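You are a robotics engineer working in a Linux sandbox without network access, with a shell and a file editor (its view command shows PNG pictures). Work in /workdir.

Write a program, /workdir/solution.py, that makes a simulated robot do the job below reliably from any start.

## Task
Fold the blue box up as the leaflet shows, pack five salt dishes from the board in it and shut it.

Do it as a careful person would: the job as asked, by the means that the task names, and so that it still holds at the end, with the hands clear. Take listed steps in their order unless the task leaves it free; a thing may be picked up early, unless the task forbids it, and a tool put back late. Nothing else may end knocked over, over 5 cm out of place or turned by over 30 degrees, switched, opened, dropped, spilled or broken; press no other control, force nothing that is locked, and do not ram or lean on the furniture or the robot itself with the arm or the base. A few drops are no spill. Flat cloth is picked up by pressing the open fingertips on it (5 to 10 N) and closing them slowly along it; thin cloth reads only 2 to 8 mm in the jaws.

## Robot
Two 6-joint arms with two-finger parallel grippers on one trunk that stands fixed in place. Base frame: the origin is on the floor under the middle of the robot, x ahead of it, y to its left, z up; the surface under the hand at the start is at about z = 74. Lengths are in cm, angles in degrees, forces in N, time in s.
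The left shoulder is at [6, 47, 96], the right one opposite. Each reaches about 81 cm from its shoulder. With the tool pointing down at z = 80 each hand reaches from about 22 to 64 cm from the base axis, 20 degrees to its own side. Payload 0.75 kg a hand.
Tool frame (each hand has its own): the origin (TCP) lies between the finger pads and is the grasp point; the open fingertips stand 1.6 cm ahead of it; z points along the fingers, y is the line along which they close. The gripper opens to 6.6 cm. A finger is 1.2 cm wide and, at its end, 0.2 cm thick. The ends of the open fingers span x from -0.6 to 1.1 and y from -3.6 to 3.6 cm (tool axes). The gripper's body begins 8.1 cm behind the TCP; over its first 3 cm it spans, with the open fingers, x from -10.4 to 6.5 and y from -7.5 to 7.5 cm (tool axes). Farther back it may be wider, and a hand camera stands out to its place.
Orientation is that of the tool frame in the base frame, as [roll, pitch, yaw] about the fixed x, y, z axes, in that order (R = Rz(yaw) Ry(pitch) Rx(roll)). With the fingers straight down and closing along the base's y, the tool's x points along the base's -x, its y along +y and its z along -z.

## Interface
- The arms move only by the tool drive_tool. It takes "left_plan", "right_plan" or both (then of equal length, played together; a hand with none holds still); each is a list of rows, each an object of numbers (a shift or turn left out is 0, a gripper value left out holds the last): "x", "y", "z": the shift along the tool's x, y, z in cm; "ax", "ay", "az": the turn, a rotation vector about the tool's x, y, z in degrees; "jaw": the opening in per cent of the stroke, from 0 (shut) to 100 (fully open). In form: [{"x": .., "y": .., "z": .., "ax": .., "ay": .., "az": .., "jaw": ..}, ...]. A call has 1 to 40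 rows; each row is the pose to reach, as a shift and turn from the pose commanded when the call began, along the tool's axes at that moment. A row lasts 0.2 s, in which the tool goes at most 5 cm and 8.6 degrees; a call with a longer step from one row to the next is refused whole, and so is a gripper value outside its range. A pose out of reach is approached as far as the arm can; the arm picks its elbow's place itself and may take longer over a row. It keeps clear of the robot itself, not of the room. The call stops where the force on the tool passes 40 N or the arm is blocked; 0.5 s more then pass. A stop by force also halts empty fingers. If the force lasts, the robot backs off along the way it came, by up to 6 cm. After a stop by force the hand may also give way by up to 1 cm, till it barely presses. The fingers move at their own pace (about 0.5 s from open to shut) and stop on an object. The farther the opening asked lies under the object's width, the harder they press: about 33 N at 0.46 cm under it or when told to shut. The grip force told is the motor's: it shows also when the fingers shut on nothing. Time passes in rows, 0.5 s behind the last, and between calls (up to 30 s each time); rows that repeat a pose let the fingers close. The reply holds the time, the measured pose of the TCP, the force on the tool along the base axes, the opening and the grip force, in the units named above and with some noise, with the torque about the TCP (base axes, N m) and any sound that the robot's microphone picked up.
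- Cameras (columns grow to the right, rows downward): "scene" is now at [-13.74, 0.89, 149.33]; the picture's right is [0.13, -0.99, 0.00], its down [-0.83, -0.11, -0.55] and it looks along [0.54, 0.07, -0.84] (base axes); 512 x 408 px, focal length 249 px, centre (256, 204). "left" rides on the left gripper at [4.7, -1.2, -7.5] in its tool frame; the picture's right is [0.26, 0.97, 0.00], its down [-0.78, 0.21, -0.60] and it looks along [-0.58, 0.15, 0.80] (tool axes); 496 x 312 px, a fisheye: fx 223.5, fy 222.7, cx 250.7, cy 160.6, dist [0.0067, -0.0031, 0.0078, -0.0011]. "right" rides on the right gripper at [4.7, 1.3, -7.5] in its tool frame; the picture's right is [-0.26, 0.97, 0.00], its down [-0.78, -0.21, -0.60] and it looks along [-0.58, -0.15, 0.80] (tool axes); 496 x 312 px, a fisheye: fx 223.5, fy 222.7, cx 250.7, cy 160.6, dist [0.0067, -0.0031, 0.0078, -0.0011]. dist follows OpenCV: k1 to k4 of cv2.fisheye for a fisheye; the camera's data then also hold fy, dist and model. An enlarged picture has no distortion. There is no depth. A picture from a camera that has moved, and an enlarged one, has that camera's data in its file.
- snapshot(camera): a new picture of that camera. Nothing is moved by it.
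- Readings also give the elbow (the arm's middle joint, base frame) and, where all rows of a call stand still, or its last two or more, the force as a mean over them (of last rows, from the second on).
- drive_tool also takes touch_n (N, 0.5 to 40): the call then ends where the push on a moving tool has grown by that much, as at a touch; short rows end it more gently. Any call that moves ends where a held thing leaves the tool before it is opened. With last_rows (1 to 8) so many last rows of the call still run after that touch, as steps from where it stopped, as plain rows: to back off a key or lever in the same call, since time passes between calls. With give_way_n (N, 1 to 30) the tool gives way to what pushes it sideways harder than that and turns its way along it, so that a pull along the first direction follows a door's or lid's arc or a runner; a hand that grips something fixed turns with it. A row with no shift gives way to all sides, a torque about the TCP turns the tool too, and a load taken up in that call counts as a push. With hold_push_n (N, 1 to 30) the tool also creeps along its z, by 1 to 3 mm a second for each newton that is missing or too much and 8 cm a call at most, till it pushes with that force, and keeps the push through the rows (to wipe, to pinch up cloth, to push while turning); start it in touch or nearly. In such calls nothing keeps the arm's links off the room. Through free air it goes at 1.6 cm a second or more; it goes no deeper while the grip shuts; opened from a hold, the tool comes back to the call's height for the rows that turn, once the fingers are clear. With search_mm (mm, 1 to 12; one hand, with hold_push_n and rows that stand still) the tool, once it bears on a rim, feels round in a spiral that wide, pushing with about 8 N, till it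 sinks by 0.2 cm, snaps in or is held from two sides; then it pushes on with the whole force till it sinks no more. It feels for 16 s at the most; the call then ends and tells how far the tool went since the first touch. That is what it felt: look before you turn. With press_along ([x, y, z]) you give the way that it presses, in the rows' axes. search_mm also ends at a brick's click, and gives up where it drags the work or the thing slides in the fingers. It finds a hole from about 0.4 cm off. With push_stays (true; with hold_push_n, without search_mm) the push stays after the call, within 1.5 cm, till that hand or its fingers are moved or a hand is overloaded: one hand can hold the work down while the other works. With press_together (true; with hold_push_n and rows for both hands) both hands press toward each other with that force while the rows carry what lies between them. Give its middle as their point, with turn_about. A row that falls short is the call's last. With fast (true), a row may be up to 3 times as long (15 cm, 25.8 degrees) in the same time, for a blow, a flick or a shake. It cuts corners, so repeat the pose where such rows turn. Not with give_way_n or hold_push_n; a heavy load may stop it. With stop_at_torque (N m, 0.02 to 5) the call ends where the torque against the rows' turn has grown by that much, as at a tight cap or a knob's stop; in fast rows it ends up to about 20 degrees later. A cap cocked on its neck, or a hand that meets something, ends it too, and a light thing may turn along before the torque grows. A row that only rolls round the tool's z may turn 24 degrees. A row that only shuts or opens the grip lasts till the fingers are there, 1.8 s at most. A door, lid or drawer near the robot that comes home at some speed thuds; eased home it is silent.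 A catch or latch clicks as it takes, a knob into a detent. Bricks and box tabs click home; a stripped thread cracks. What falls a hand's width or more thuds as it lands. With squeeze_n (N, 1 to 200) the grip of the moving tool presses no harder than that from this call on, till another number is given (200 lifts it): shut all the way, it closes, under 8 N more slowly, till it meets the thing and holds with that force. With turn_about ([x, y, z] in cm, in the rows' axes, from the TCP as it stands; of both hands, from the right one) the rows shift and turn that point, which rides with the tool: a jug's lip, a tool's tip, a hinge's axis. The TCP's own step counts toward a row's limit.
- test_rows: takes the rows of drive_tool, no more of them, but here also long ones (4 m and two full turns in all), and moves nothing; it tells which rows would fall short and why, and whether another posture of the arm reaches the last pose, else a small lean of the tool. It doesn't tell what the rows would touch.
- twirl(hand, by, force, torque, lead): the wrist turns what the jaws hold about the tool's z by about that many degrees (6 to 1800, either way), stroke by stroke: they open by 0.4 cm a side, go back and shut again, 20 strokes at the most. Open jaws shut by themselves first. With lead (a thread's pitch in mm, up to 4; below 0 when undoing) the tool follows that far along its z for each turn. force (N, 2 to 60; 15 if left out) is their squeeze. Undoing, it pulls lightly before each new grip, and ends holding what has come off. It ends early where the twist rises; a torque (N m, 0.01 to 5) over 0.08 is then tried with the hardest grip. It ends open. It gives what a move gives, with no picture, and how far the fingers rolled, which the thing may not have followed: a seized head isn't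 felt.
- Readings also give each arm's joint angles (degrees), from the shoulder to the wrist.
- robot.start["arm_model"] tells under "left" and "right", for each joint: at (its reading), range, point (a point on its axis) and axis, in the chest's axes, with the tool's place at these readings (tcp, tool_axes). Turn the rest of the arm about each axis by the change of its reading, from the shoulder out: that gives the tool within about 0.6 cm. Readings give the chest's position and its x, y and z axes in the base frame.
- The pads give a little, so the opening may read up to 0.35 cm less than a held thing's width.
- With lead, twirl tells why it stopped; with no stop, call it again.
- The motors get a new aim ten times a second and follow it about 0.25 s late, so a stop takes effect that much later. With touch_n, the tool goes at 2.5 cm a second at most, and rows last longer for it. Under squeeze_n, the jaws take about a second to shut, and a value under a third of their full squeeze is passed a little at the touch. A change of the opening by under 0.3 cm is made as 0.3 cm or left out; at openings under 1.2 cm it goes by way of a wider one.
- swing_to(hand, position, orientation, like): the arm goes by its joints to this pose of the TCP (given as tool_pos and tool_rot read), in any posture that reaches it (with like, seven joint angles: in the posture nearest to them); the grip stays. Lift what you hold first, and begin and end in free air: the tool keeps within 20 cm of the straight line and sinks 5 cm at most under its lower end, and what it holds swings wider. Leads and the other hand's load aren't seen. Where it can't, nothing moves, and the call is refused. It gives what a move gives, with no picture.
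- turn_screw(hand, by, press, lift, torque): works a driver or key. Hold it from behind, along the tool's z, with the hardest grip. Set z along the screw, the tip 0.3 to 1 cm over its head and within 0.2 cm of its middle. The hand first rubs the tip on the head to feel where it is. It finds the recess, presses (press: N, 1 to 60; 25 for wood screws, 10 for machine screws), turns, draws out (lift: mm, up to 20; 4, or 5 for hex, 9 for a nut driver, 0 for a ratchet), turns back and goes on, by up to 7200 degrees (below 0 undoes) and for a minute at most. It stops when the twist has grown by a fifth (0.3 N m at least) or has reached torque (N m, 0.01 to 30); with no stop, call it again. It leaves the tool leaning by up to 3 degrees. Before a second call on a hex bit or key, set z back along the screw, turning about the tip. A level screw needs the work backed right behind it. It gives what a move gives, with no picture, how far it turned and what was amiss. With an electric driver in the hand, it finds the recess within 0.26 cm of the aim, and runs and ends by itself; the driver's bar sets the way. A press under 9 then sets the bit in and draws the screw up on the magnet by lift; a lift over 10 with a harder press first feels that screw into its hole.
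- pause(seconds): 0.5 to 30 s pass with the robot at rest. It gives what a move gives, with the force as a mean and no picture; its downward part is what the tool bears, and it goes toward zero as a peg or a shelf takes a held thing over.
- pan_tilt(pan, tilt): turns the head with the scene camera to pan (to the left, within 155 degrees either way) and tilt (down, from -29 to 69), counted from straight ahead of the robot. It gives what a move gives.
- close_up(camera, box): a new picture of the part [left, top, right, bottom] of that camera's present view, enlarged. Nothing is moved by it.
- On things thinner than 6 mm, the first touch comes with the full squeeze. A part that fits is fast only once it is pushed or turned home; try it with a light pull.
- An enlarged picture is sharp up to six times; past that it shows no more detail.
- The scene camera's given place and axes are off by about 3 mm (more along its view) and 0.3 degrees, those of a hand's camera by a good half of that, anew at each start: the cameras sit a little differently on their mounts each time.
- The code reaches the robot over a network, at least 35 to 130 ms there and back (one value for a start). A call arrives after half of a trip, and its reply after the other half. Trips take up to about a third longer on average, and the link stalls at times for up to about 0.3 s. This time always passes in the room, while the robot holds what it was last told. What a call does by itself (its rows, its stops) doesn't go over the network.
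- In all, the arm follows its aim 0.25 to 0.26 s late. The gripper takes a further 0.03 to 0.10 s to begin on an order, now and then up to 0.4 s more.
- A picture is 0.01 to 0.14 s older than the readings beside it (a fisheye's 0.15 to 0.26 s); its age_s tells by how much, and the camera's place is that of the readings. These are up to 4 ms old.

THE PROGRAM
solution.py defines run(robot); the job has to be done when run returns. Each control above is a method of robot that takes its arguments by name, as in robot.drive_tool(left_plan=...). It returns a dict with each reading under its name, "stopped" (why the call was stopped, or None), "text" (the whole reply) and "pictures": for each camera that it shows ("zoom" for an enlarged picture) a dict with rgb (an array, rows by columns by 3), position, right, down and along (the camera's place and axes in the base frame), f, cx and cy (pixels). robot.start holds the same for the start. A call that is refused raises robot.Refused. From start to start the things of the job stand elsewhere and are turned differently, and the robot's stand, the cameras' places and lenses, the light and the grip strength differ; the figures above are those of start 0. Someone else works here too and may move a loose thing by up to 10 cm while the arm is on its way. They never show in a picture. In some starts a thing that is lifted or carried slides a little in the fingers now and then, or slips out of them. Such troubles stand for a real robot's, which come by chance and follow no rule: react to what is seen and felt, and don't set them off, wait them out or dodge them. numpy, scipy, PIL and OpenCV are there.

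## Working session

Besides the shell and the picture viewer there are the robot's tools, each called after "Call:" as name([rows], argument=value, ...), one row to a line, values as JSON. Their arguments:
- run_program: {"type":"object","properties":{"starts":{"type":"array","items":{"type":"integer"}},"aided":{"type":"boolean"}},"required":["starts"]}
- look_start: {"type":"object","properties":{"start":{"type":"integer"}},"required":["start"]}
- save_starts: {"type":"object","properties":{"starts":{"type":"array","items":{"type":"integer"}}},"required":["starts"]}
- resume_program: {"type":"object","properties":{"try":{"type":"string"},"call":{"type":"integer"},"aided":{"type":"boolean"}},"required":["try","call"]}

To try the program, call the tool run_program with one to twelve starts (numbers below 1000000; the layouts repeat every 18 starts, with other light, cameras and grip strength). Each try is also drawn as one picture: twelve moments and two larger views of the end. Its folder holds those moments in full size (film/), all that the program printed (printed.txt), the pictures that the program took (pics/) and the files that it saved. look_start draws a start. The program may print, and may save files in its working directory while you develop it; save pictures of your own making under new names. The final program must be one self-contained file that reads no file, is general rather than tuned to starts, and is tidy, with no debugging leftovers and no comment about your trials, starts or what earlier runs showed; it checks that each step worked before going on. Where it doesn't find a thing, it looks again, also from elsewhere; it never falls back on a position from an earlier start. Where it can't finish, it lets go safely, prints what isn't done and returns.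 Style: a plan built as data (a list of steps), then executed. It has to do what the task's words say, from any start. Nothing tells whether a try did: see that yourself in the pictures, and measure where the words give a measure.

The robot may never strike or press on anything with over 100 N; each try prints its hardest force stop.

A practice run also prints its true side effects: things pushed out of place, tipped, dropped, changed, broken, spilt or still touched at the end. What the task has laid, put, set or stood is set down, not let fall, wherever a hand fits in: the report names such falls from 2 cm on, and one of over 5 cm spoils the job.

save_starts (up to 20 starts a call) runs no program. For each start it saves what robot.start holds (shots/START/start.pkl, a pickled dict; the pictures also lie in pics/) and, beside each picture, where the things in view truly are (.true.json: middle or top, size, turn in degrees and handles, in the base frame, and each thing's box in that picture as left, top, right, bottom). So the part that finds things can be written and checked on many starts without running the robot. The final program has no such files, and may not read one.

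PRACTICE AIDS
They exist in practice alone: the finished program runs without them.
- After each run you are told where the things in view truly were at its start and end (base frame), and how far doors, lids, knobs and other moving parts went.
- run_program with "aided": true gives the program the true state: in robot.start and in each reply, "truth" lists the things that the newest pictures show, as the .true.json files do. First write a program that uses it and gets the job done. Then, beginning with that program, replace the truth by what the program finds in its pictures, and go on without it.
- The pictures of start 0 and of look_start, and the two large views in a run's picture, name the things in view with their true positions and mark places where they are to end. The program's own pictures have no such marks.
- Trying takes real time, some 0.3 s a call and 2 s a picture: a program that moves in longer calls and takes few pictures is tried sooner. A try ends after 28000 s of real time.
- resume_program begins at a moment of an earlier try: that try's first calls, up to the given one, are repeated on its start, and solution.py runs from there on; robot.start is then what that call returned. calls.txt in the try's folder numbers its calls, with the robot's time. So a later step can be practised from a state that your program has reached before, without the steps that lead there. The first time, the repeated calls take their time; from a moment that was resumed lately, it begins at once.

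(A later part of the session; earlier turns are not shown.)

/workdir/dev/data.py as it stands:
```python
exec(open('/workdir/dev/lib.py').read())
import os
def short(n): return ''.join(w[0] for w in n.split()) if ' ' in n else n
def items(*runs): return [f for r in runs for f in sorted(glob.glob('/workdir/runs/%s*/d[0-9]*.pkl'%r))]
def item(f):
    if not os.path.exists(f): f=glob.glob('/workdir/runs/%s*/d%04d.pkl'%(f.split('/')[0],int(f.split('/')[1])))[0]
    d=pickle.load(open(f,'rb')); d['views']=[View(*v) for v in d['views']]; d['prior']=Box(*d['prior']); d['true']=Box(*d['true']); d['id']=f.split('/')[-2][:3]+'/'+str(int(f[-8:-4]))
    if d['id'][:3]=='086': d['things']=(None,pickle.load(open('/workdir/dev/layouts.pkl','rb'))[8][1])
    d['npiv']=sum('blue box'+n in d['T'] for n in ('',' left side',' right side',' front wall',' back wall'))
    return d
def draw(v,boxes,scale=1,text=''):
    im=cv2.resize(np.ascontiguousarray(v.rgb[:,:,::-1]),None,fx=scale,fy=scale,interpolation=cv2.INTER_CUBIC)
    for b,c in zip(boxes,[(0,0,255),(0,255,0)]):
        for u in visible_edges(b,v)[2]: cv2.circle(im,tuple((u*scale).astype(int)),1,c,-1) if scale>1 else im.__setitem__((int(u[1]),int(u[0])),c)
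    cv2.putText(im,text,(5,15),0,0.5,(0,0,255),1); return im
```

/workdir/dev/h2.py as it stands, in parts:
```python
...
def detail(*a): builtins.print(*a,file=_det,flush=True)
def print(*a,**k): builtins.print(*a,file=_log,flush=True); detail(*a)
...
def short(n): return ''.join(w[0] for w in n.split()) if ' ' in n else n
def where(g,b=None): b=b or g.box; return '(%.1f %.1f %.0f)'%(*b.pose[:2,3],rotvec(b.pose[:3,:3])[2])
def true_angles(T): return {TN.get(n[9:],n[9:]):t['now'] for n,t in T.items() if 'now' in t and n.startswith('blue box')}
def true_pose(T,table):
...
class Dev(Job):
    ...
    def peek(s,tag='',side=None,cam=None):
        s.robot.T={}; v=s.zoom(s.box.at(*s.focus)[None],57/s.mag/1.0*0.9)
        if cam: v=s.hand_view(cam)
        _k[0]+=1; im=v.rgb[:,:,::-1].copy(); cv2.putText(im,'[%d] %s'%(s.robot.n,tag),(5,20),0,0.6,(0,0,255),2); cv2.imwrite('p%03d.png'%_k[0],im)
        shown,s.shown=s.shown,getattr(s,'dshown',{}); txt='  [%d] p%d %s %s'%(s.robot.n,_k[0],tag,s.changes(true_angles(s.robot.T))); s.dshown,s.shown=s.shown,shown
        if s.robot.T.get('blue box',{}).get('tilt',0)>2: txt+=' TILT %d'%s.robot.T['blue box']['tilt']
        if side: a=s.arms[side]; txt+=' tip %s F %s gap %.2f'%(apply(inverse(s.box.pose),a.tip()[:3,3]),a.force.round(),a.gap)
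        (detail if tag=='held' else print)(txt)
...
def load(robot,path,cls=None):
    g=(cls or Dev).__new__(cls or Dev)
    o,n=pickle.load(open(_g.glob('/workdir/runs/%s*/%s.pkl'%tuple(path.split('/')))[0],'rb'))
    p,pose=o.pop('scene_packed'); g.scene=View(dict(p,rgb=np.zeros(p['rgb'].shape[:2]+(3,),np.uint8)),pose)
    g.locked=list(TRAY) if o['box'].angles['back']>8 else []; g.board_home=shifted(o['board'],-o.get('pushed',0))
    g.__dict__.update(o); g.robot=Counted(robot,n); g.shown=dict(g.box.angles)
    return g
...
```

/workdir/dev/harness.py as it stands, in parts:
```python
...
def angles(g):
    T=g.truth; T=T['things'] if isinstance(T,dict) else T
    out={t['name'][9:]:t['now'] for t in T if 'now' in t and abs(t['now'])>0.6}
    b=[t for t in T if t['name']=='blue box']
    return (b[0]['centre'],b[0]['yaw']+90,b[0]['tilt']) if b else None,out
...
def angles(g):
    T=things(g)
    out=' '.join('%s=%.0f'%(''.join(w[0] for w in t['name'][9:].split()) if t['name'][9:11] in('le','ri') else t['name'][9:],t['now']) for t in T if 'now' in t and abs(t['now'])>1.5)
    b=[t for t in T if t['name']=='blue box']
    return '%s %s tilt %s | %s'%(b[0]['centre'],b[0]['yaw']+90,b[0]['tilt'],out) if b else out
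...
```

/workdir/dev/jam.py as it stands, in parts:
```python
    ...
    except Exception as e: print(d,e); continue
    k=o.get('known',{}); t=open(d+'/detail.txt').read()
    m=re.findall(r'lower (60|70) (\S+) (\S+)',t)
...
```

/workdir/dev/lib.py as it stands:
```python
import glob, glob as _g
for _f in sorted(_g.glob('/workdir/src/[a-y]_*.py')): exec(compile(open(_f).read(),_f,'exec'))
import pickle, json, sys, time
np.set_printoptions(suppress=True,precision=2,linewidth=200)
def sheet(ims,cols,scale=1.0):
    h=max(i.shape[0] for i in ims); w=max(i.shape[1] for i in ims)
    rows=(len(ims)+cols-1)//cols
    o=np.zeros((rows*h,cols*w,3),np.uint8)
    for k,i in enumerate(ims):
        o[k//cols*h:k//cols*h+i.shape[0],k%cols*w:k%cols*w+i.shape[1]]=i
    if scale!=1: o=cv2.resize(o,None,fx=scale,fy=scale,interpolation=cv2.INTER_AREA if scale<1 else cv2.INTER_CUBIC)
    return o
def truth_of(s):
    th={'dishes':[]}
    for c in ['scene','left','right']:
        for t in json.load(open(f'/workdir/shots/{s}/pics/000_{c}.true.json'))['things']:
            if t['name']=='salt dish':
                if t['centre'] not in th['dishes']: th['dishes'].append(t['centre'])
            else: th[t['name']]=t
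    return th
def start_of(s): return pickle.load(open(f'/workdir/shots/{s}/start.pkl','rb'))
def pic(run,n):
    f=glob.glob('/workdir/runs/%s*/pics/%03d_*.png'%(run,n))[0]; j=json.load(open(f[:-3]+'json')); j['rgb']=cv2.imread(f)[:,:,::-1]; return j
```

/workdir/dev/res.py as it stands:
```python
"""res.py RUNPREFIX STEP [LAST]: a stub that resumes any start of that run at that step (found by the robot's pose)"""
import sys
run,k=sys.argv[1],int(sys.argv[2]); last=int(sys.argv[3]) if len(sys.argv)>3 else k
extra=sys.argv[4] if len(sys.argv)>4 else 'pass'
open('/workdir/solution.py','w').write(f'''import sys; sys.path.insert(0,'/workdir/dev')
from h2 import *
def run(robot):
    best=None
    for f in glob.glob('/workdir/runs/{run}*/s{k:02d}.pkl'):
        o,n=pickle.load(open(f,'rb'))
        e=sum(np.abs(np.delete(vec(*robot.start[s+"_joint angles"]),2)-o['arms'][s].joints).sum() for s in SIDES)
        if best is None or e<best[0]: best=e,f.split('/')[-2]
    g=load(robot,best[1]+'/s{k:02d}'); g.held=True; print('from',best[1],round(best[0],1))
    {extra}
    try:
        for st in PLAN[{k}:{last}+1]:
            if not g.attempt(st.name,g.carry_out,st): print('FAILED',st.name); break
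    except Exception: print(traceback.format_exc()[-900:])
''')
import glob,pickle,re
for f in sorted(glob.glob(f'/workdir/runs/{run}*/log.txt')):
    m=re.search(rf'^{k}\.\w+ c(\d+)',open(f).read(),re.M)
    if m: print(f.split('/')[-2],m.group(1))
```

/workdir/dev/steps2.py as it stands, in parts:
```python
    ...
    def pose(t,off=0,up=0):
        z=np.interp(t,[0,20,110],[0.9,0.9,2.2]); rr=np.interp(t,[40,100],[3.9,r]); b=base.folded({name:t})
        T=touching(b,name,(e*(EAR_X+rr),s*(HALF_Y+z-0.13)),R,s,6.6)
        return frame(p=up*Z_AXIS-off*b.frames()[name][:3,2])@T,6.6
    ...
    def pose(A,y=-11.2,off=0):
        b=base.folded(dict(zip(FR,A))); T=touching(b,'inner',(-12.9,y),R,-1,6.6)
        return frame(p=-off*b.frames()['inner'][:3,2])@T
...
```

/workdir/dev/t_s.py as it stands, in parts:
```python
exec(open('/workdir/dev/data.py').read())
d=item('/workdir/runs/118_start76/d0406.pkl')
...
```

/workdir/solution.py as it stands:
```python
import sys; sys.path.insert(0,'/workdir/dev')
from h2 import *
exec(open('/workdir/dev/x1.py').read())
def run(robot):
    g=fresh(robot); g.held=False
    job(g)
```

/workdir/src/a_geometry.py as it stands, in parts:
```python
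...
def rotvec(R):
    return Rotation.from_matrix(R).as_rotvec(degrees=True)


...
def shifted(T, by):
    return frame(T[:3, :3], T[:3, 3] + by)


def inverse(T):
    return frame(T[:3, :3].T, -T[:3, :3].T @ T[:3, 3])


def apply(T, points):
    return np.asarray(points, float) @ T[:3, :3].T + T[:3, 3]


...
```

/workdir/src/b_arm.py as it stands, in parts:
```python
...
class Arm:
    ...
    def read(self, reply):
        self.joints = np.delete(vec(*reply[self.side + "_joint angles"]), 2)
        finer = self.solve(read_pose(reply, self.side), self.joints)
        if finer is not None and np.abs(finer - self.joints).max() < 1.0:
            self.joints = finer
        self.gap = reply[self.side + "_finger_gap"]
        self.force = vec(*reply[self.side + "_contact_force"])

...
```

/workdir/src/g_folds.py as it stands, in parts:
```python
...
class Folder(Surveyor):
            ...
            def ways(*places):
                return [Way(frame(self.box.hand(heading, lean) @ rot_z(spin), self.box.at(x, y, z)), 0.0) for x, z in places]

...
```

```bash
cd /workdir && cat > dev/t_roll.py <<'EOF'
import sys; sys.path.insert(0,'/workdir/dev')
exec(open('/workdir/dev/data.py').read())
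for r in sys.argv[1:]:
  for f in sorted(glob.glob('/workdir/runs/%s_*/s12.pkl'%r)):
    d=f.rsplit('/',1)[0]; o,n=pickle.load(open(f,'rb'))
    t=open(d+'/detail.txt').read(); t=t[t.index('12.roll'):]; t=t[:t.find('\n13.')]
    k=o['known']; b=o['box']
    ds=[x for x in sorted(glob.glob(d+'/d[0-9]*.pkl')) if int(x[-8:-4])>n]
    fs=[item(x) for x in ds[:6]]; fs=[x for x in fs if x['step'].startswith('roll')]
    i=next((j for j,x in enumerate(fs) if x['expect']),None)
    pre=fs[i] if i is not None else None
    last=fs[i-1] if i else None
    print(d[-12:].replace('start',''),'(%.1f %.1f %.0f)'%(*b.pose[:2,3],rotvec(b.pose[:3,:3])[2]),'true',[round(k[x]) for x in ('front','top','inner')],'est',[round(b.angles[x]) for x in ('front','top','inner')],
      re.findall(r'right roll \S+ (\[.*\])',t)[:1],re.findall(r'left holder (\S+ \[.*\])',t)[:1],'tries',len(re.findall('right roll',t)),'after',[round(pre['true'].angles[x]) for x in ('front','top','inner')] if pre else '')
EOF
python3 dev/t_roll.py 115 118 122
```

```text
/115_54 (36.6 -15.2 14) true [46, 1, 0] est [46, 2, 1] ['[180, -7.0, -12]'] ['1.0 [6.6, [6.3, 6.0], -25, 36]'] tries 1 after [89, 80, 99]
/115_55 (36.6 -15.8 6) true [41, 1, 0] est [41, -1, 1] ['[180, -7.0, -12]'] ['1.5 [6.6, [6.3, 6.0], -25, 36]'] tries 1 after [89, 79, 100]
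/115_56 (35.9 -14.6 8) true [45, 1, 0] est [45, 1, 2] ['[180, -7.0, -12]'] ['1.1 [6.6, [6.3, 6.0], -25, 42]'] tries 3 after [89, 80, 99]
/115_57 (35.7 -17.6 9) true [43, 1, 1] est [41, -2, 4] ['[180, -7.0, -12]'] ['1.1 [6.6, [6.3, 6.0], -25, 42]'] tries 1 after [89, 82, 96]
/115_58 (35.9 -15.7 6) true [44, 1, 0] est [47, -2, 0] ['[180, -7.0, -12]'] ['1.3 [6.6, [6.3, 7.5], -25, 36]'] tries 1 after [89, 80, 98]
/115_59 (34.6 -14.1 4) true [45, 1, 0] est [43, 2, 2] ['[180, -7.0, -12]'] ['1.5 [6.6, [6.3, 6.0], -25, 36]'] tries 2 after [89, 80, 99]
/115_61 (35.7 -16.6 8) true [44, 1, 0] est [45, 2, -2] ['[180, -7.0, -12]'] ['1.1 [6.6, [6.3, 6.0], -25, 36]'] tries 1 after [89, 81, 98]
/115_63 (35.1 -14.7 2) true [43, 1, 0] est [45, -1, 0] ['[180, -7.0, -12]'] ['1.0 [6.6, [6.3, 7.5], -25, 30]'] tries 2 after [89, 79, 99]
/115_64 (35.1 -17.6 -1) true [47, 1, 0] est [46, 3, 0] ['[180, -7.0, -12]'] ['1.2 [6.6, [6.3, 7.5], -25, 36]'] tries 1 after [89, 79, 100]
/115_66 (36.1 -15.7 5) true [44, 1, 0] est [44, -2, 4] ['[180, -7.0, -12]'] ['1.2 [6.6, [6.3, 6.0], -25, 36]'] tries 2 after [89, 79, 100]
/115_67 (35.1 -14.4 4) true [45, 1, 0] est [45, 0, 1] ['[180, -7.0, -12]'] ['1.3 [6.6, [6.3, 6.0], -25, 36]'] tries 1 after [89, 81, 98]
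/115_70 (33.8 -12.2 -0) true [45, 1, 0] est [46, -1, 2] ['[180, -7.0, -12]'] ['1.1 [6.6, [6.3, 7.5], -25, 36]'] tries 1 after [89, 79, 100]
/118_54 (36.1 -14.8 7) true [42, 1, 0] est [42, -1, 3] ['[180, -7.0, -12]'] ['1.2 [6.6, [6.3, 6.0], -25, 42]'] tries 1 after [89, 80, 99]
/118_55 (36.4 -14.7 7) true [42, 1, 0] est [43, 1, 0] ['[180, -7.0, -12]'] ['1.5 [6.6, [6.3, 6.0], -25, 36]'] tries 1 after [89, 79, 100]
/118_59 (36.7 -14.6 8) true [41, 1, 0] est [40, 2, 3] ['[180, -7.0, -12]'] ['1.5 [6.6, [6.3, 6.0], -25, 36]'] tries 1 after [89, 79, 99]
/118_71 (35.9 -14.5 6) true [47, 1, 0] est [46, 4, -2] ['[180, -7.0, -12]'] ['1.5 [6.6, [6.3, 6.0], -25, 36]'] tries 1 after [89, 79, 100]
/118_72 (36.0 -14.4 6) true [44, 1, 0] est [45, 3, -2] ['[180, -7.0, -12]'] ['1.0 [6.6, [6.3, 6.0], -25, 42]'] tries 1 after [89, 80, 99]
/118_73 (35.8 -14.3 7) true [42, 1, 0] est [40, 1, 3] ['[180, -7.0, -12]'] ['1.5 [6.6, [6.3, 6.0], -25, 36]'] tries 1 after [89, 80, 99]
/118_74 (36.5 -14.4 6) true [40, 1, 0] est [41, -3, 3] ['[180, -7.0, -12]'] ['1.2 [6.6, [6.3, 6.0], -25, 42]'] tries 1 after [89, 80, 99]
/118_76 (36.2 -16.5 2) true [41, 1, 0] est [40, 1, 1] ['[180, -7.0, -12]'] ['1.2 [6.6, [6.3, 7.5], -25, 36]'] tries 1 after [89, 80, 99]
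/118_82 (36.1 -17.5 -4) true [43, 1, 0] est [44, 0, 0] ['[180, -7.0, -12]'] ['0.9 [6.6, [6.3, 9.0], -25, 30]'] tries 1 after [89, 79, 100]
/118_85 (36.1 -14.4 7) true [48, 1, 0] est [47, 1, 2] ['[180, -7.0, -12]'] ['1.5 [6.6, [6.3, 6.0], -25, 36]'] tries 1 after [89, 79, 100]
122_106 (33.8 -10.6 4) true [44, 1, 0] est [45, -1, 2] ['[180, -7.0, -12]'] ['0.5 [6.6, [6.3, 7.5], -25, 42]'] tries 5 after [52, 38, 71]
/122_70 (33.6 -12.2 -0) true [46, 1, 0] est [46, 0, 2] ['[180, -7.0, -5]'] ['1.1 [6.6, [6.3, 7.5], -25, 36]'] tries 1 after [89, 79, 100]
/122_75 (35.8 -16.7 5) true [42, 1, 1] est [43, 1, 0] ['[180, -7.0, -12]'] ['0.6 [6.6, [6.3, 7.5], -25, 42]'] tries 4 after [52, 19, 58]
/122_78 (36.1 -15.4 7) true [43, 1, 0] est [42, 1, 2] ['[180, -7.0, -12]'] ['0.5 [6.6, [6.3, 7.5], -25, 36]'] tries 1 after [89, 80, 99]
/122_79 (36.1 -16.5 9) true [42, 1, 0] est [41, -1, 4] ['[180, -7.0, -12]'] ['0.6 [6.6, [6.3, 6.0], -25, 42]'] tries 1 after [89, 79, 100]
/122_81 (35.9 -16.3 4) true [46, 1, 0] est [46, 1, 2] ['[180, -7.0, -12]'] ['0.6 [6.6, [4.5, 9.0], -25, 30]'] tries 1 after [89, 80, 98]
/122_83 (36.1 -15.3 5) true [41, 1, 0] est [41, 1, 0] ['[180, -7.0, -12]'] ['1.2 [6.6, [6.3, 6.0], -25, 42]'] tries 1 after [89, 82, 96]
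/122_84 (36.2 -16.4 4) true [51, 1, 1] est [52, 6, -6] ['[180, -7.0, -12]'] ['0.5 [6.6, [6.3, 9.0], -25, 30]'] tries 1 after [89, 79, 100]
/122_86 (35.9 -16.6 3) true [47, 1, 0] est [48, -2, 2] ['[180, -7.0, -12]'] ['0.6 [6.6, [4.5, 9.0], -25, 30]'] tries 1 after [89, 79, 100]
/122_87 (36.1 -14.7 8) true [42, 1, 0] est [43, -2, 2] ['[180, -7.0, -12]'] ['0.2 [6.6, [4.5, 6.0], -25, 42]'] tries 1 after [89, 80, 99]
/122_88 (33.9 -12.0 -1) true [46, 1, 0] est [46, -2, 4] ['[180, -7.0, -12]'] ['0.6 [6.6, [6.3, 7.5], -25, 42]'] tries 1 after [89, 78, 100]
/122_94 (35.8 -17.0 4) true [45, 1, 0] est [46, 3, -2] ['[180, -7.0, -12]'] ['0.5 [6.6, [6.3, 7.5], -25, 42]'] tries 5 after [52, 41, 70]
```

```bash
cd /workdir && cat > dev/x_roll.py <<'EOF'
def fine(g,step=2):
    go=g.go
    def go2(side,ways,**k):
        if side=='right' and len(ways)>12 and k.get('mode') is LOADED:
            for i in range(0,len(ways),step):
                r=go(side,ways[i:i+step],**dict(k,settle=0)); w=ways[i:i+step][-1]
                g.peek('held %d/%d/%d'%tuple(w.box.angles[n] for n in FLAP),side='right')
                T=true_pose(g.robot.T,74.0)
                if T is not None: detail('      plan',apply(inverse(g.box.pose),w.pose[:3,3]).round(1),'box off',(inverse(g.box.pose)@shifted(T,vec(*g.fudge,0)))[:2,3].round(1),rotvec((inverse(g.box.pose)@T)[:3,:3])[2].round(1),'left',apply(inverse(g.box.pose),g.arms['left'].tip()[:3,3]).round(1))
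            return r
        return go(side,ways,**k)
    g.go=go2; g.focus=(-5,-3,3); g.mag=3.2
EOF
python3 dev/res.py 122 12 12 "exec(open('/workdir/dev/x_roll.py').read(),globals()); fine(g); PLAN[12]=PLAN[12]._replace(tries=0)" | grep -E "start(94|106|75|88)"
```

```text
122_start106 316
122_start75 368
122_start88 309
122_start94 349
```

Call:
resume_program(try="122_start94", call=349, aided=true)

```text
start 94: the program ran to its end; ended at 836 s after 68 calls; force stops 2, the hardest at 40 N; side effects: dish board was pushed out of place; picture: runs/123_start94/film.png
truly, at the start (base frame, cm): blue box middle [42.7, -26.0, 74.1], turned -77.0 degrees; salt dish middle [62.4, 6.3, 76.4], turned -91.0 degrees; blue box inside top [42.9, -25.9, 74.3], turned -77.0 degrees; salt dish middle [46.4, 6.6, 76.4], turned -91.0 degrees; salt dish middle [58.2, -1.2, 76.4], turned -91.0 degrees; salt dish middle [54.4, 6.4, 76.4], turned -91.0 degrees; salt dish middle [50.2, -1.1, 76.4], turned -91.0 degrees; blue box front wall middle [34.8, -27.8, 74.1], turned to -0.0 degrees (shut 90.0, open 0.0); blue box wall top middle [32.6, -28.3, 74.1], turned to -0.0 degrees (shut 90.0, open 0.0); blue box inner wall middle [30.4, -28.8, 74.1], turned to 0.0 degrees (shut 90.0, open 0.0); blue box right side middle [46.1, -40.7, 74.1], turned to 0.0 degrees (shut 90.0, open 0.0); blue box back wall middle [50.7, -24.2, 74.1], turned to -0.0 degrees (shut 90.0, open 0.0); blue box right front ear middle [38.0, -42.5, 74.1], turned to 0.0 degrees (shut 90.0, open 0.0); blue box right back ear middle [53.9, -38.9, 74.1], turned to 0.0 degrees (shut 90.0, open 0.0); blue box lid middle [58.1, -22.5, 74.1], turned to -0.0 degrees (shut 90.0, open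 0.0); blue box left side middle [39.4, -11.2, 74.1], turned to 0.0 degrees (shut 90.0, open 0.0)
truly, at the end (base frame, cm): blue box middle [35.0, -16.4, 74.2], turned -87.0 degrees; salt dish middle [62.6, 12.4, 76.4], turned -91.0 degrees; blue box inside top [35.2, -16.3, 74.3], turned -87.0 degrees; salt dish middle [46.6, 12.6, 76.4], turned -91.0 degrees; salt dish middle [58.5, 4.8, 76.4], turned -91.0 degrees; salt dish middle [54.6, 12.4, 76.4], turned -91.0 degrees; salt dish middle [50.5, 4.9, 76.4], turned -91.0 degrees; blue box right side middle [35.7, -29.4, 76.1], turned to 92.3 degrees (shut 90.0, open 0.0); blue box right front ear middle [29.7, -27.3, 76.0], turned to 88.7 degrees (shut 90.0, open 0.0); blue box right back ear middle [41.4, -26.9, 76.0], turned to 88.2 degrees (shut 90.0, open 0.0); blue box right lid wing middle [51.7, -29.6, 74.2], turned to 0.1 degrees (shut 90.0, open 0.0); blue box inner wall middle [28.2, -16.7, 78.6], turned to 71.1 degrees (shut 90.0, open 0.0); blue box wall top middle [26.4, -16.8, 77.6], turned to 36.6 degrees (shut 90.0, open 0.0); blue box front wall middle [27.6, -16.7, 75.7], turned to 51.9 degrees (shut 90.0, open 0.0); orange t-shirt middle [66.4, 33.2, 77.2], its own corners (two of the hem, then the upper outer ends) [[65.9, 41.1, 74.1], [66.9, 33.9, 74.1], [56.6, 28.2, 74.1], [74.1, 38.7, 74.1]], the middle of its top edge [64.2, 24.8, 74.5], 21% lying open; blue box back wall middle [43.1, -15.9, 74.2], turned to -0.0 degrees (shut 90.0, open 0.0)
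truly, parts that move: blue box front wall turns from 90 (shut) to 0 (open) degrees: -0 at the start, -1.5 to 91.7 on the way, 51.9 at the end; blue box wall top turns from 90 (shut) to 0 (open) degrees: -0 at the start, -0 to 70.3 on the way, 36.6 at the end; blue box inner wall turns from 90 (shut) to 0 (open) degrees: 0 at the start, -0.1 to 120.5 on the way, 71.1 at the end; blue box right side turns from 90 (shut) to 0 (open) degrees: 0 at the start, 0 to 160.9 on the way, 92.3 at the end; blue box back wall turns from 90 (shut) to 0 (open) degrees: -0 at the start, -1.2 to 11.1 on the way, -0 at the end; blue box right front ear turns from 90 (shut) to 0 (open) degrees: 0 at the start, -78.9 to 149.6 on the way, 88.7 at the end; blue box right back ear turns from 90 (shut) to 0 (open) degrees: 0 at the start, -78.9 to 149.8 on the way, 88.2 at the end; blue box lid turns from 90 (shut) to 0 (open) degrees: -0 at the start, -0.1 to 2.4 on the way, 0.2 at the end
```

```bash
cd /workdir; cut -c1-170 runs/123_start94/detail.txt | head -120; python3 dev/t_roll.py 115 118 122
```

```text
from 122_start94 0.9
12.roll_front c349
   right roll 1.2 [180, -7.0, -12]
   left holder 0.5 [6.6, [6.3, 7.5], -25, 42]
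  [352] inner=1 rfe=89
  [358] ls=84
  [362] p1 held 68/5/-1 front=66 ls=84 lbe=84 rfe=89 tip [-9.65 -6.99  7.1 ] F [ 3. 11. -7.] gap 0.00
      plan [-9.5 -7.   7.1] box off [0.2 0.1] 0.1 left [6.6 7.4 0.7]
  [364] p2 held 90/8/1 front=89 top=4 inner=3 rs=92 tip [-6.6  -7.11  7.73] F [ 4. 13. -5.] gap 1.21
      plan [-6.4 -7.2  7.7] box off [0.2 0.1] 0.1 left [6.6 7.4 0.7]
  [366] p3 held 90/26/4 top=14 inner=12 rfe=101 tip [-5.63 -7.24  7.08] F [-11.  -9.  10.] gap 2.33
      plan [-5.6 -7.3  6.9] box off [0.2 0.1] 0.1 left [6.6 7.4 0.7]
  [368] p4 held 91/45/8 top=31 rfe=111 tip [-5.1  -7.33  6.08] F [-1.  5. 13.] gap 3.59
      plan [-5.2 -7.5  5.7] box off [0.2 0. ] 0.3 left [6.6 7.4 0.7]
  [370] p5 held 90/65/11 top=57 rfe=102 tip [-4.72 -7.41  4.93] F [-6. -7.  8.] gap 4.22
      plan [-4.9 -7.5  4.8] box off [0.2 0. ] 0.5 left [6.6 7.4 0.7]
  [372] p6 held 90/85/15 top=70 inner=24 rfe=99 tip [-4.62 -7.22  3.97] F [-7. -8. 12.] gap 4.20
      plan [-4.8 -7.3  3.8] box off [0.2 0. ] 0.5 left [6.6 7.4 0.7]
  [374] p7 held 89/91/25 top=66 inner=54 tip [-4.93 -7.01  3.2 ] F [-9. -7. 14.] gap 4.15
      plan [-4.8 -7.1  3.2] box off [0.2 0. ] 0.3 left [6.6 7.4 0.7]
  [376] p8 held 89/97/35 inner=69 rfe=94 tip [-4.97 -6.86  2.47] F [-8. -7. 11.] gap 4.17
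      plan [-5.  -6.9  2.5] box off [0.2 0. ] 0.3 left [6.6 7.4 0.7]
  [378] p9 held 89/97/44 inner=80 rfe=90 tip [-5.13 -6.91  1.85] F [-7. -6.  9.] gap 3.89
      plan [-5.2 -6.9  2. ] box off [0.2 0. ] 0.3 left [6.6 7.4 0.7]
  [380] p10 held 89/97/49 top=69 inner=83 tip [-5.28 -6.89  1.7 ] F [-9. -8. 12.] gap 3.86
      plan [-5.3 -6.9  1.8] box off [0.2 0. ] 0.3 left [6.6 7.4 0.7]
  [382] p11 held top=66 rbe=88 tip [-5.28 -7.04  1.03] F [-8. -8.  5.] gap 3.93
  [384] p12 held top=59 inner=120 tip [-6.1  -6.96  1.2 ] F [-19. -14.  20.] gap 1.63
  [386] p13 held ls=87 tip [-6.26 -6.94  1.16] F [-20. -14.  15.] gap 2.09
  [388] p14 held top=63 inner=117 tip [-6.33 -6.91  1.36] F [-20. -13.  16.] gap 2.43
  [390] p15 held  tip [-6.34 -6.88  1.44] F [-17. -13.  14.] gap 2.53
  [392] p16 held  tip [-6.36 -6.87  1.48] F [-14. -10.  12.] gap 2.57
  [394] p17 held top=59 inner=120 tip [-5.85 -6.76  1.83] F [ 14.  16. -12.] gap 0.80
  [396] p18 held top=62 inner=118 tip [-6.27 -6.76  1.75] F [-12.  -8.  12.] gap 1.89
  [398] p19 held top=59 inner=120 tip [-5.87 -6.7   1.92] F [ 13.  17. -10.] gap 0.80
  [400] p20 held top=62 inner=118 tip [-6.3  -6.76  1.73] F [-12.  -8.  11.] gap 1.89
  [402] p21 held top=59 inner=120 tip [-5.91 -6.72  1.93] F [ 13.  16. -10.] gap 0.80
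  [404] p22 held top=62 tip [-6.32 -6.76  1.67] F [-12.  -9.  12.] gap 1.92
   trouble the tabs do not click into their slots
  [412] (35.2 -16.3 3) top=37 inner=71 ERR inner 78/71 top 27/37
  [415] front=52 rbe=88 ERR top 24/37
Could not roll the inner wall into its slots: the tabs do not click into their slots.
FAILED roll the inner wall into its slots
/115_54 (36.6 -15.2 14) true [46, 1, 0] est [46, 2, 1] ['[180, -7.0, -12]'] ['1.0 [6.6, [6.3, 6.0], -25, 36]'] tries 1 after [89, 80, 99]
/115_55 (36.6 -15.8 6) true [41, 1, 0] est [41, -1, 1] ['[180, -7.0, -12]'] ['1.5 [6.6, [6.3, 6.0], -25, 36]'] tries 1 after [89, 79, 100]
/115_56 (35.9 -14.6 8) true [45, 1, 0] est [45, 1, 2] ['[180, -7.0, -12]'] ['1.1 [6.6, [6.3, 6.0], -25, 42]'] tries 3 after [89, 80, 99]
/115_57 (35.7 -17.6 9) true [43, 1, 1] est [41, -2, 4] ['[180, -7.0, -12]'] ['1.1 [6.6, [6.3, 6.0], -25, 42]'] tries 1 after [89, 82, 96]
/115_58 (35.9 -15.7 6) true [44, 1, 0] est [47, -2, 0] ['[180, -7.0, -12]'] ['1.3 [6.6, [6.3, 7.5], -25, 36]'] tries 1 after [89, 80, 98]
/115_59 (34.6 -14.1 4) true [45, 1, 0] est [43, 2, 2] ['[180, -7.0, -12]'] ['1.5 [6.6, [6.3, 6.0], -25, 36]'] tries 2 after [89, 80, 99]
/115_61 (35.7 -16.6 8) true [44, 1, 0] est [45, 2, -2] ['[180, -7.0, -12]'] ['1.1 [6.6, [6.3, 6.0], -25, 36]'] tries 1 after [89, 81, 98]
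/115_63 (35.1 -14.7 2) true [43, 1, 0] est [45, -1, 0] ['[180, -7.0, -12]'] ['1.0 [6.6, [6.3, 7.5], -25, 30]'] tries 2 after [89, 79, 99]
/115_64 (35.1 -17.6 -1) true [47, 1, 0] est [46, 3, 0] ['[180, -7.0, -12]'] ['1.2 [6.6, [6.3, 7.5], -25, 36]'] tries 1 after [89, 79, 100]
/115_66 (36.1 -15.7 5) true [44, 1, 0] est [44, -2, 4] ['[180, -7.0, -12]'] ['1.2 [6.6, [6.3, 6.0], -25, 36]'] tries 2 after [89, 79, 100]
/115_67 (35.1 -14.4 4) true [45, 1, 0] est [45, 0, 1] ['[180, -7.0, -12]'] ['1.3 [6.6, [6.3, 6.0], -25, 36]'] tries 1 after [89, 81, 98]
/115_70 (33.8 -12.2 -0) true [45, 1, 0] est [46, -1, 2] ['[180, -7.0, -12]'] ['1.1 [6.6, [6.3, 7.5], -25, 36]'] tries 1 after [89, 79, 100]
/118_54 (36.1 -14.8 7) true [42, 1, 0] est [42, -1, 3] ['[180, -7.0, -12]'] ['1.2 [6.6, [6.3, 6.0], -25, 42]'] tries 1 after [89, 80, 99]
/118_55 (36.4 -14.7 7) true [42, 1, 0] est [43, 1, 0] ['[180, -7.0, -12]'] ['1.5 [6.6, [6.3, 6.0], -25, 36]'] tries 1 after [89, 79, 100]
/118_59 (36.7 -14.6 8) true [41, 1, 0] est [40, 2, 3] ['[180, -7.0, -12]'] ['1.5 [6.6, [6.3, 6.0], -25, 36]'] tries 1 after [89, 79, 99]
/118_71 (35.9 -14.5 6) true [47, 1, 0] est [46, 4, -2] ['[180, -7.0, -12]'] ['1.5 [6.6, [6.3, 6.0], -25, 36]'] tries 1 after [89, 79, 100]
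/118_72 (36.0 -14.4 6) true [44, 1, 0] est [45, 3, -2] ['[180, -7.0, -12]'] ['1.0 [6.6, [6.3, 6.0], -25, 42]'] tries 1 after [89, 80, 99]
/118_73 (35.8 -14.3 7) true [42, 1, 0] est [40, 1, 3] ['[180, -7.0, -12]'] ['1.5 [6.6, [6.3, 6.0], -25, 36]'] tries 1 after [89, 80, 99]
/118_74 (36.5 -14.4 6) true [40, 1, 0] est [41, -3, 3] ['[180, -7.0, -12]'] ['1.2 [6.6, [6.3, 6.0], -25, 42]'] tries 1 after [89, 80, 99]
/118_76 (36.2 -16.5 2) true [41, 1, 0] est [40, 1, 1] ['[180, -7.0, -12]'] ['1.2 [6.6, [6.3, 7.5], -25, 36]'] tries 1 after [89, 80, 99]
/118_82 (36.1 -17.5 -4) true [43, 1, 0] est [44, 0, 0] ['[180, -7.0, -12]'] ['0.9 [6.6, [6.3, 9.0], -25, 30]'] tries 1 after [89, 79, 100]
/118_85 (36.1 -14.4 7) true [48, 1, 0] est [47, 1, 2] ['[180, -7.0, -12]'] ['1.5 [6.6, [6.3, 6.0], -25, 36]'] tries 1 after [89, 79, 100]
122_106 (33.8 -10.6 4) true [44, 1, 0] est [45, -1, 2] ['[180, -7.0, -12]'] ['0.5 [6.6, [6.3, 7.5], -25, 42]'] tries 5 after [52, 38, 71]
/122_70 (33.6 -12.2 -0) true [46, 1, 0] est [46, 0, 2] ['[180, -7.0, -5]'] ['1.1 [6.6, [6.3, 7.5], -25, 36]'] tries 1 after [89, 79, 100]
/122_75 (35.8 -16.7 5) true [42, 1, 1] est [43, 1, 0] ['[180, -7.0, -12]'] ['0.6 [6.6, [6.3, 7.5], -25, 42]'] tries 4 after [52, 19, 58]
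/122_78 (36.1 -15.4 7) true [43, 1, 0] est [42, 1, 2] ['[180, -7.0, -12]'] ['0.5 [6.6, [6.3, 7.5], -25, 36]'] tries 1 after [89, 80, 99]
/122_79 (36.1 -16.5 9) true [42, 1, 0] est [41, -1, 4] ['[180, -7.0, -12]'] ['0.6 [6.6, [6.3, 6.0], -25, 42]'] tries 1 after [89, 79, 100]
/122_81 (35.9 -16.3 4) true [46, 1, 0] est [46, 1, 2] ['[180, -7.0, -12]'] ['0.6 [6.6, [4.5, 9.0], -25, 30]'] tries 1 after [89, 80, 98]
/122_83 (36.1 -15.3 5) true [41, 1, 0] est [41, 1, 0] ['[180, -7.0, -12]'] ['1.2 [6.6, [6.3, 6.0], -25, 42]'] tries 1 after [89, 82, 96]
/122_84 (36.2 -16.4 4) true [51, 1, 1] est [52, 6, -6] ['[180, -7.0, -12]'] ['0.5 [6.6, [6.3, 9.0], -25, 30]'] tries 1 after [89, 79, 100]
/122_86 (35.9 -16.6 3) true [47, 1, 0] est [48, -2, 2] ['[180, -7.0, -12]'] ['0.6 [6.6, [4.5, 9.0], -25, 30]'] tries 1 after [89, 79, 100]
/122_87 (36.1 -14.7 8) true [42, 1, 0] est [43, -2, 2] ['[180, -7.0, -12]'] ['0.2 [6.6, [4.5, 6.0], -25, 42]'] tries 1 after [89, 80, 99]
/122_88 (33.9 -12.0 -1) true [46, 1, 0] est [46, -2, 4] ['[180, -7.0, -12]'] ['0.6 [6.6, [6.3, 7.5], -25, 42]'] tries 1 after [89, 78, 100]
/122_94 (35.8 -17.0 4) true [45, 1, 0] est [46, 3, -2] ['[180, -7.0, -12]'] ['0.5 [6.6, [6.3, 7.5], -25, 42]'] tries 5 after [52, 41, 70]
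```

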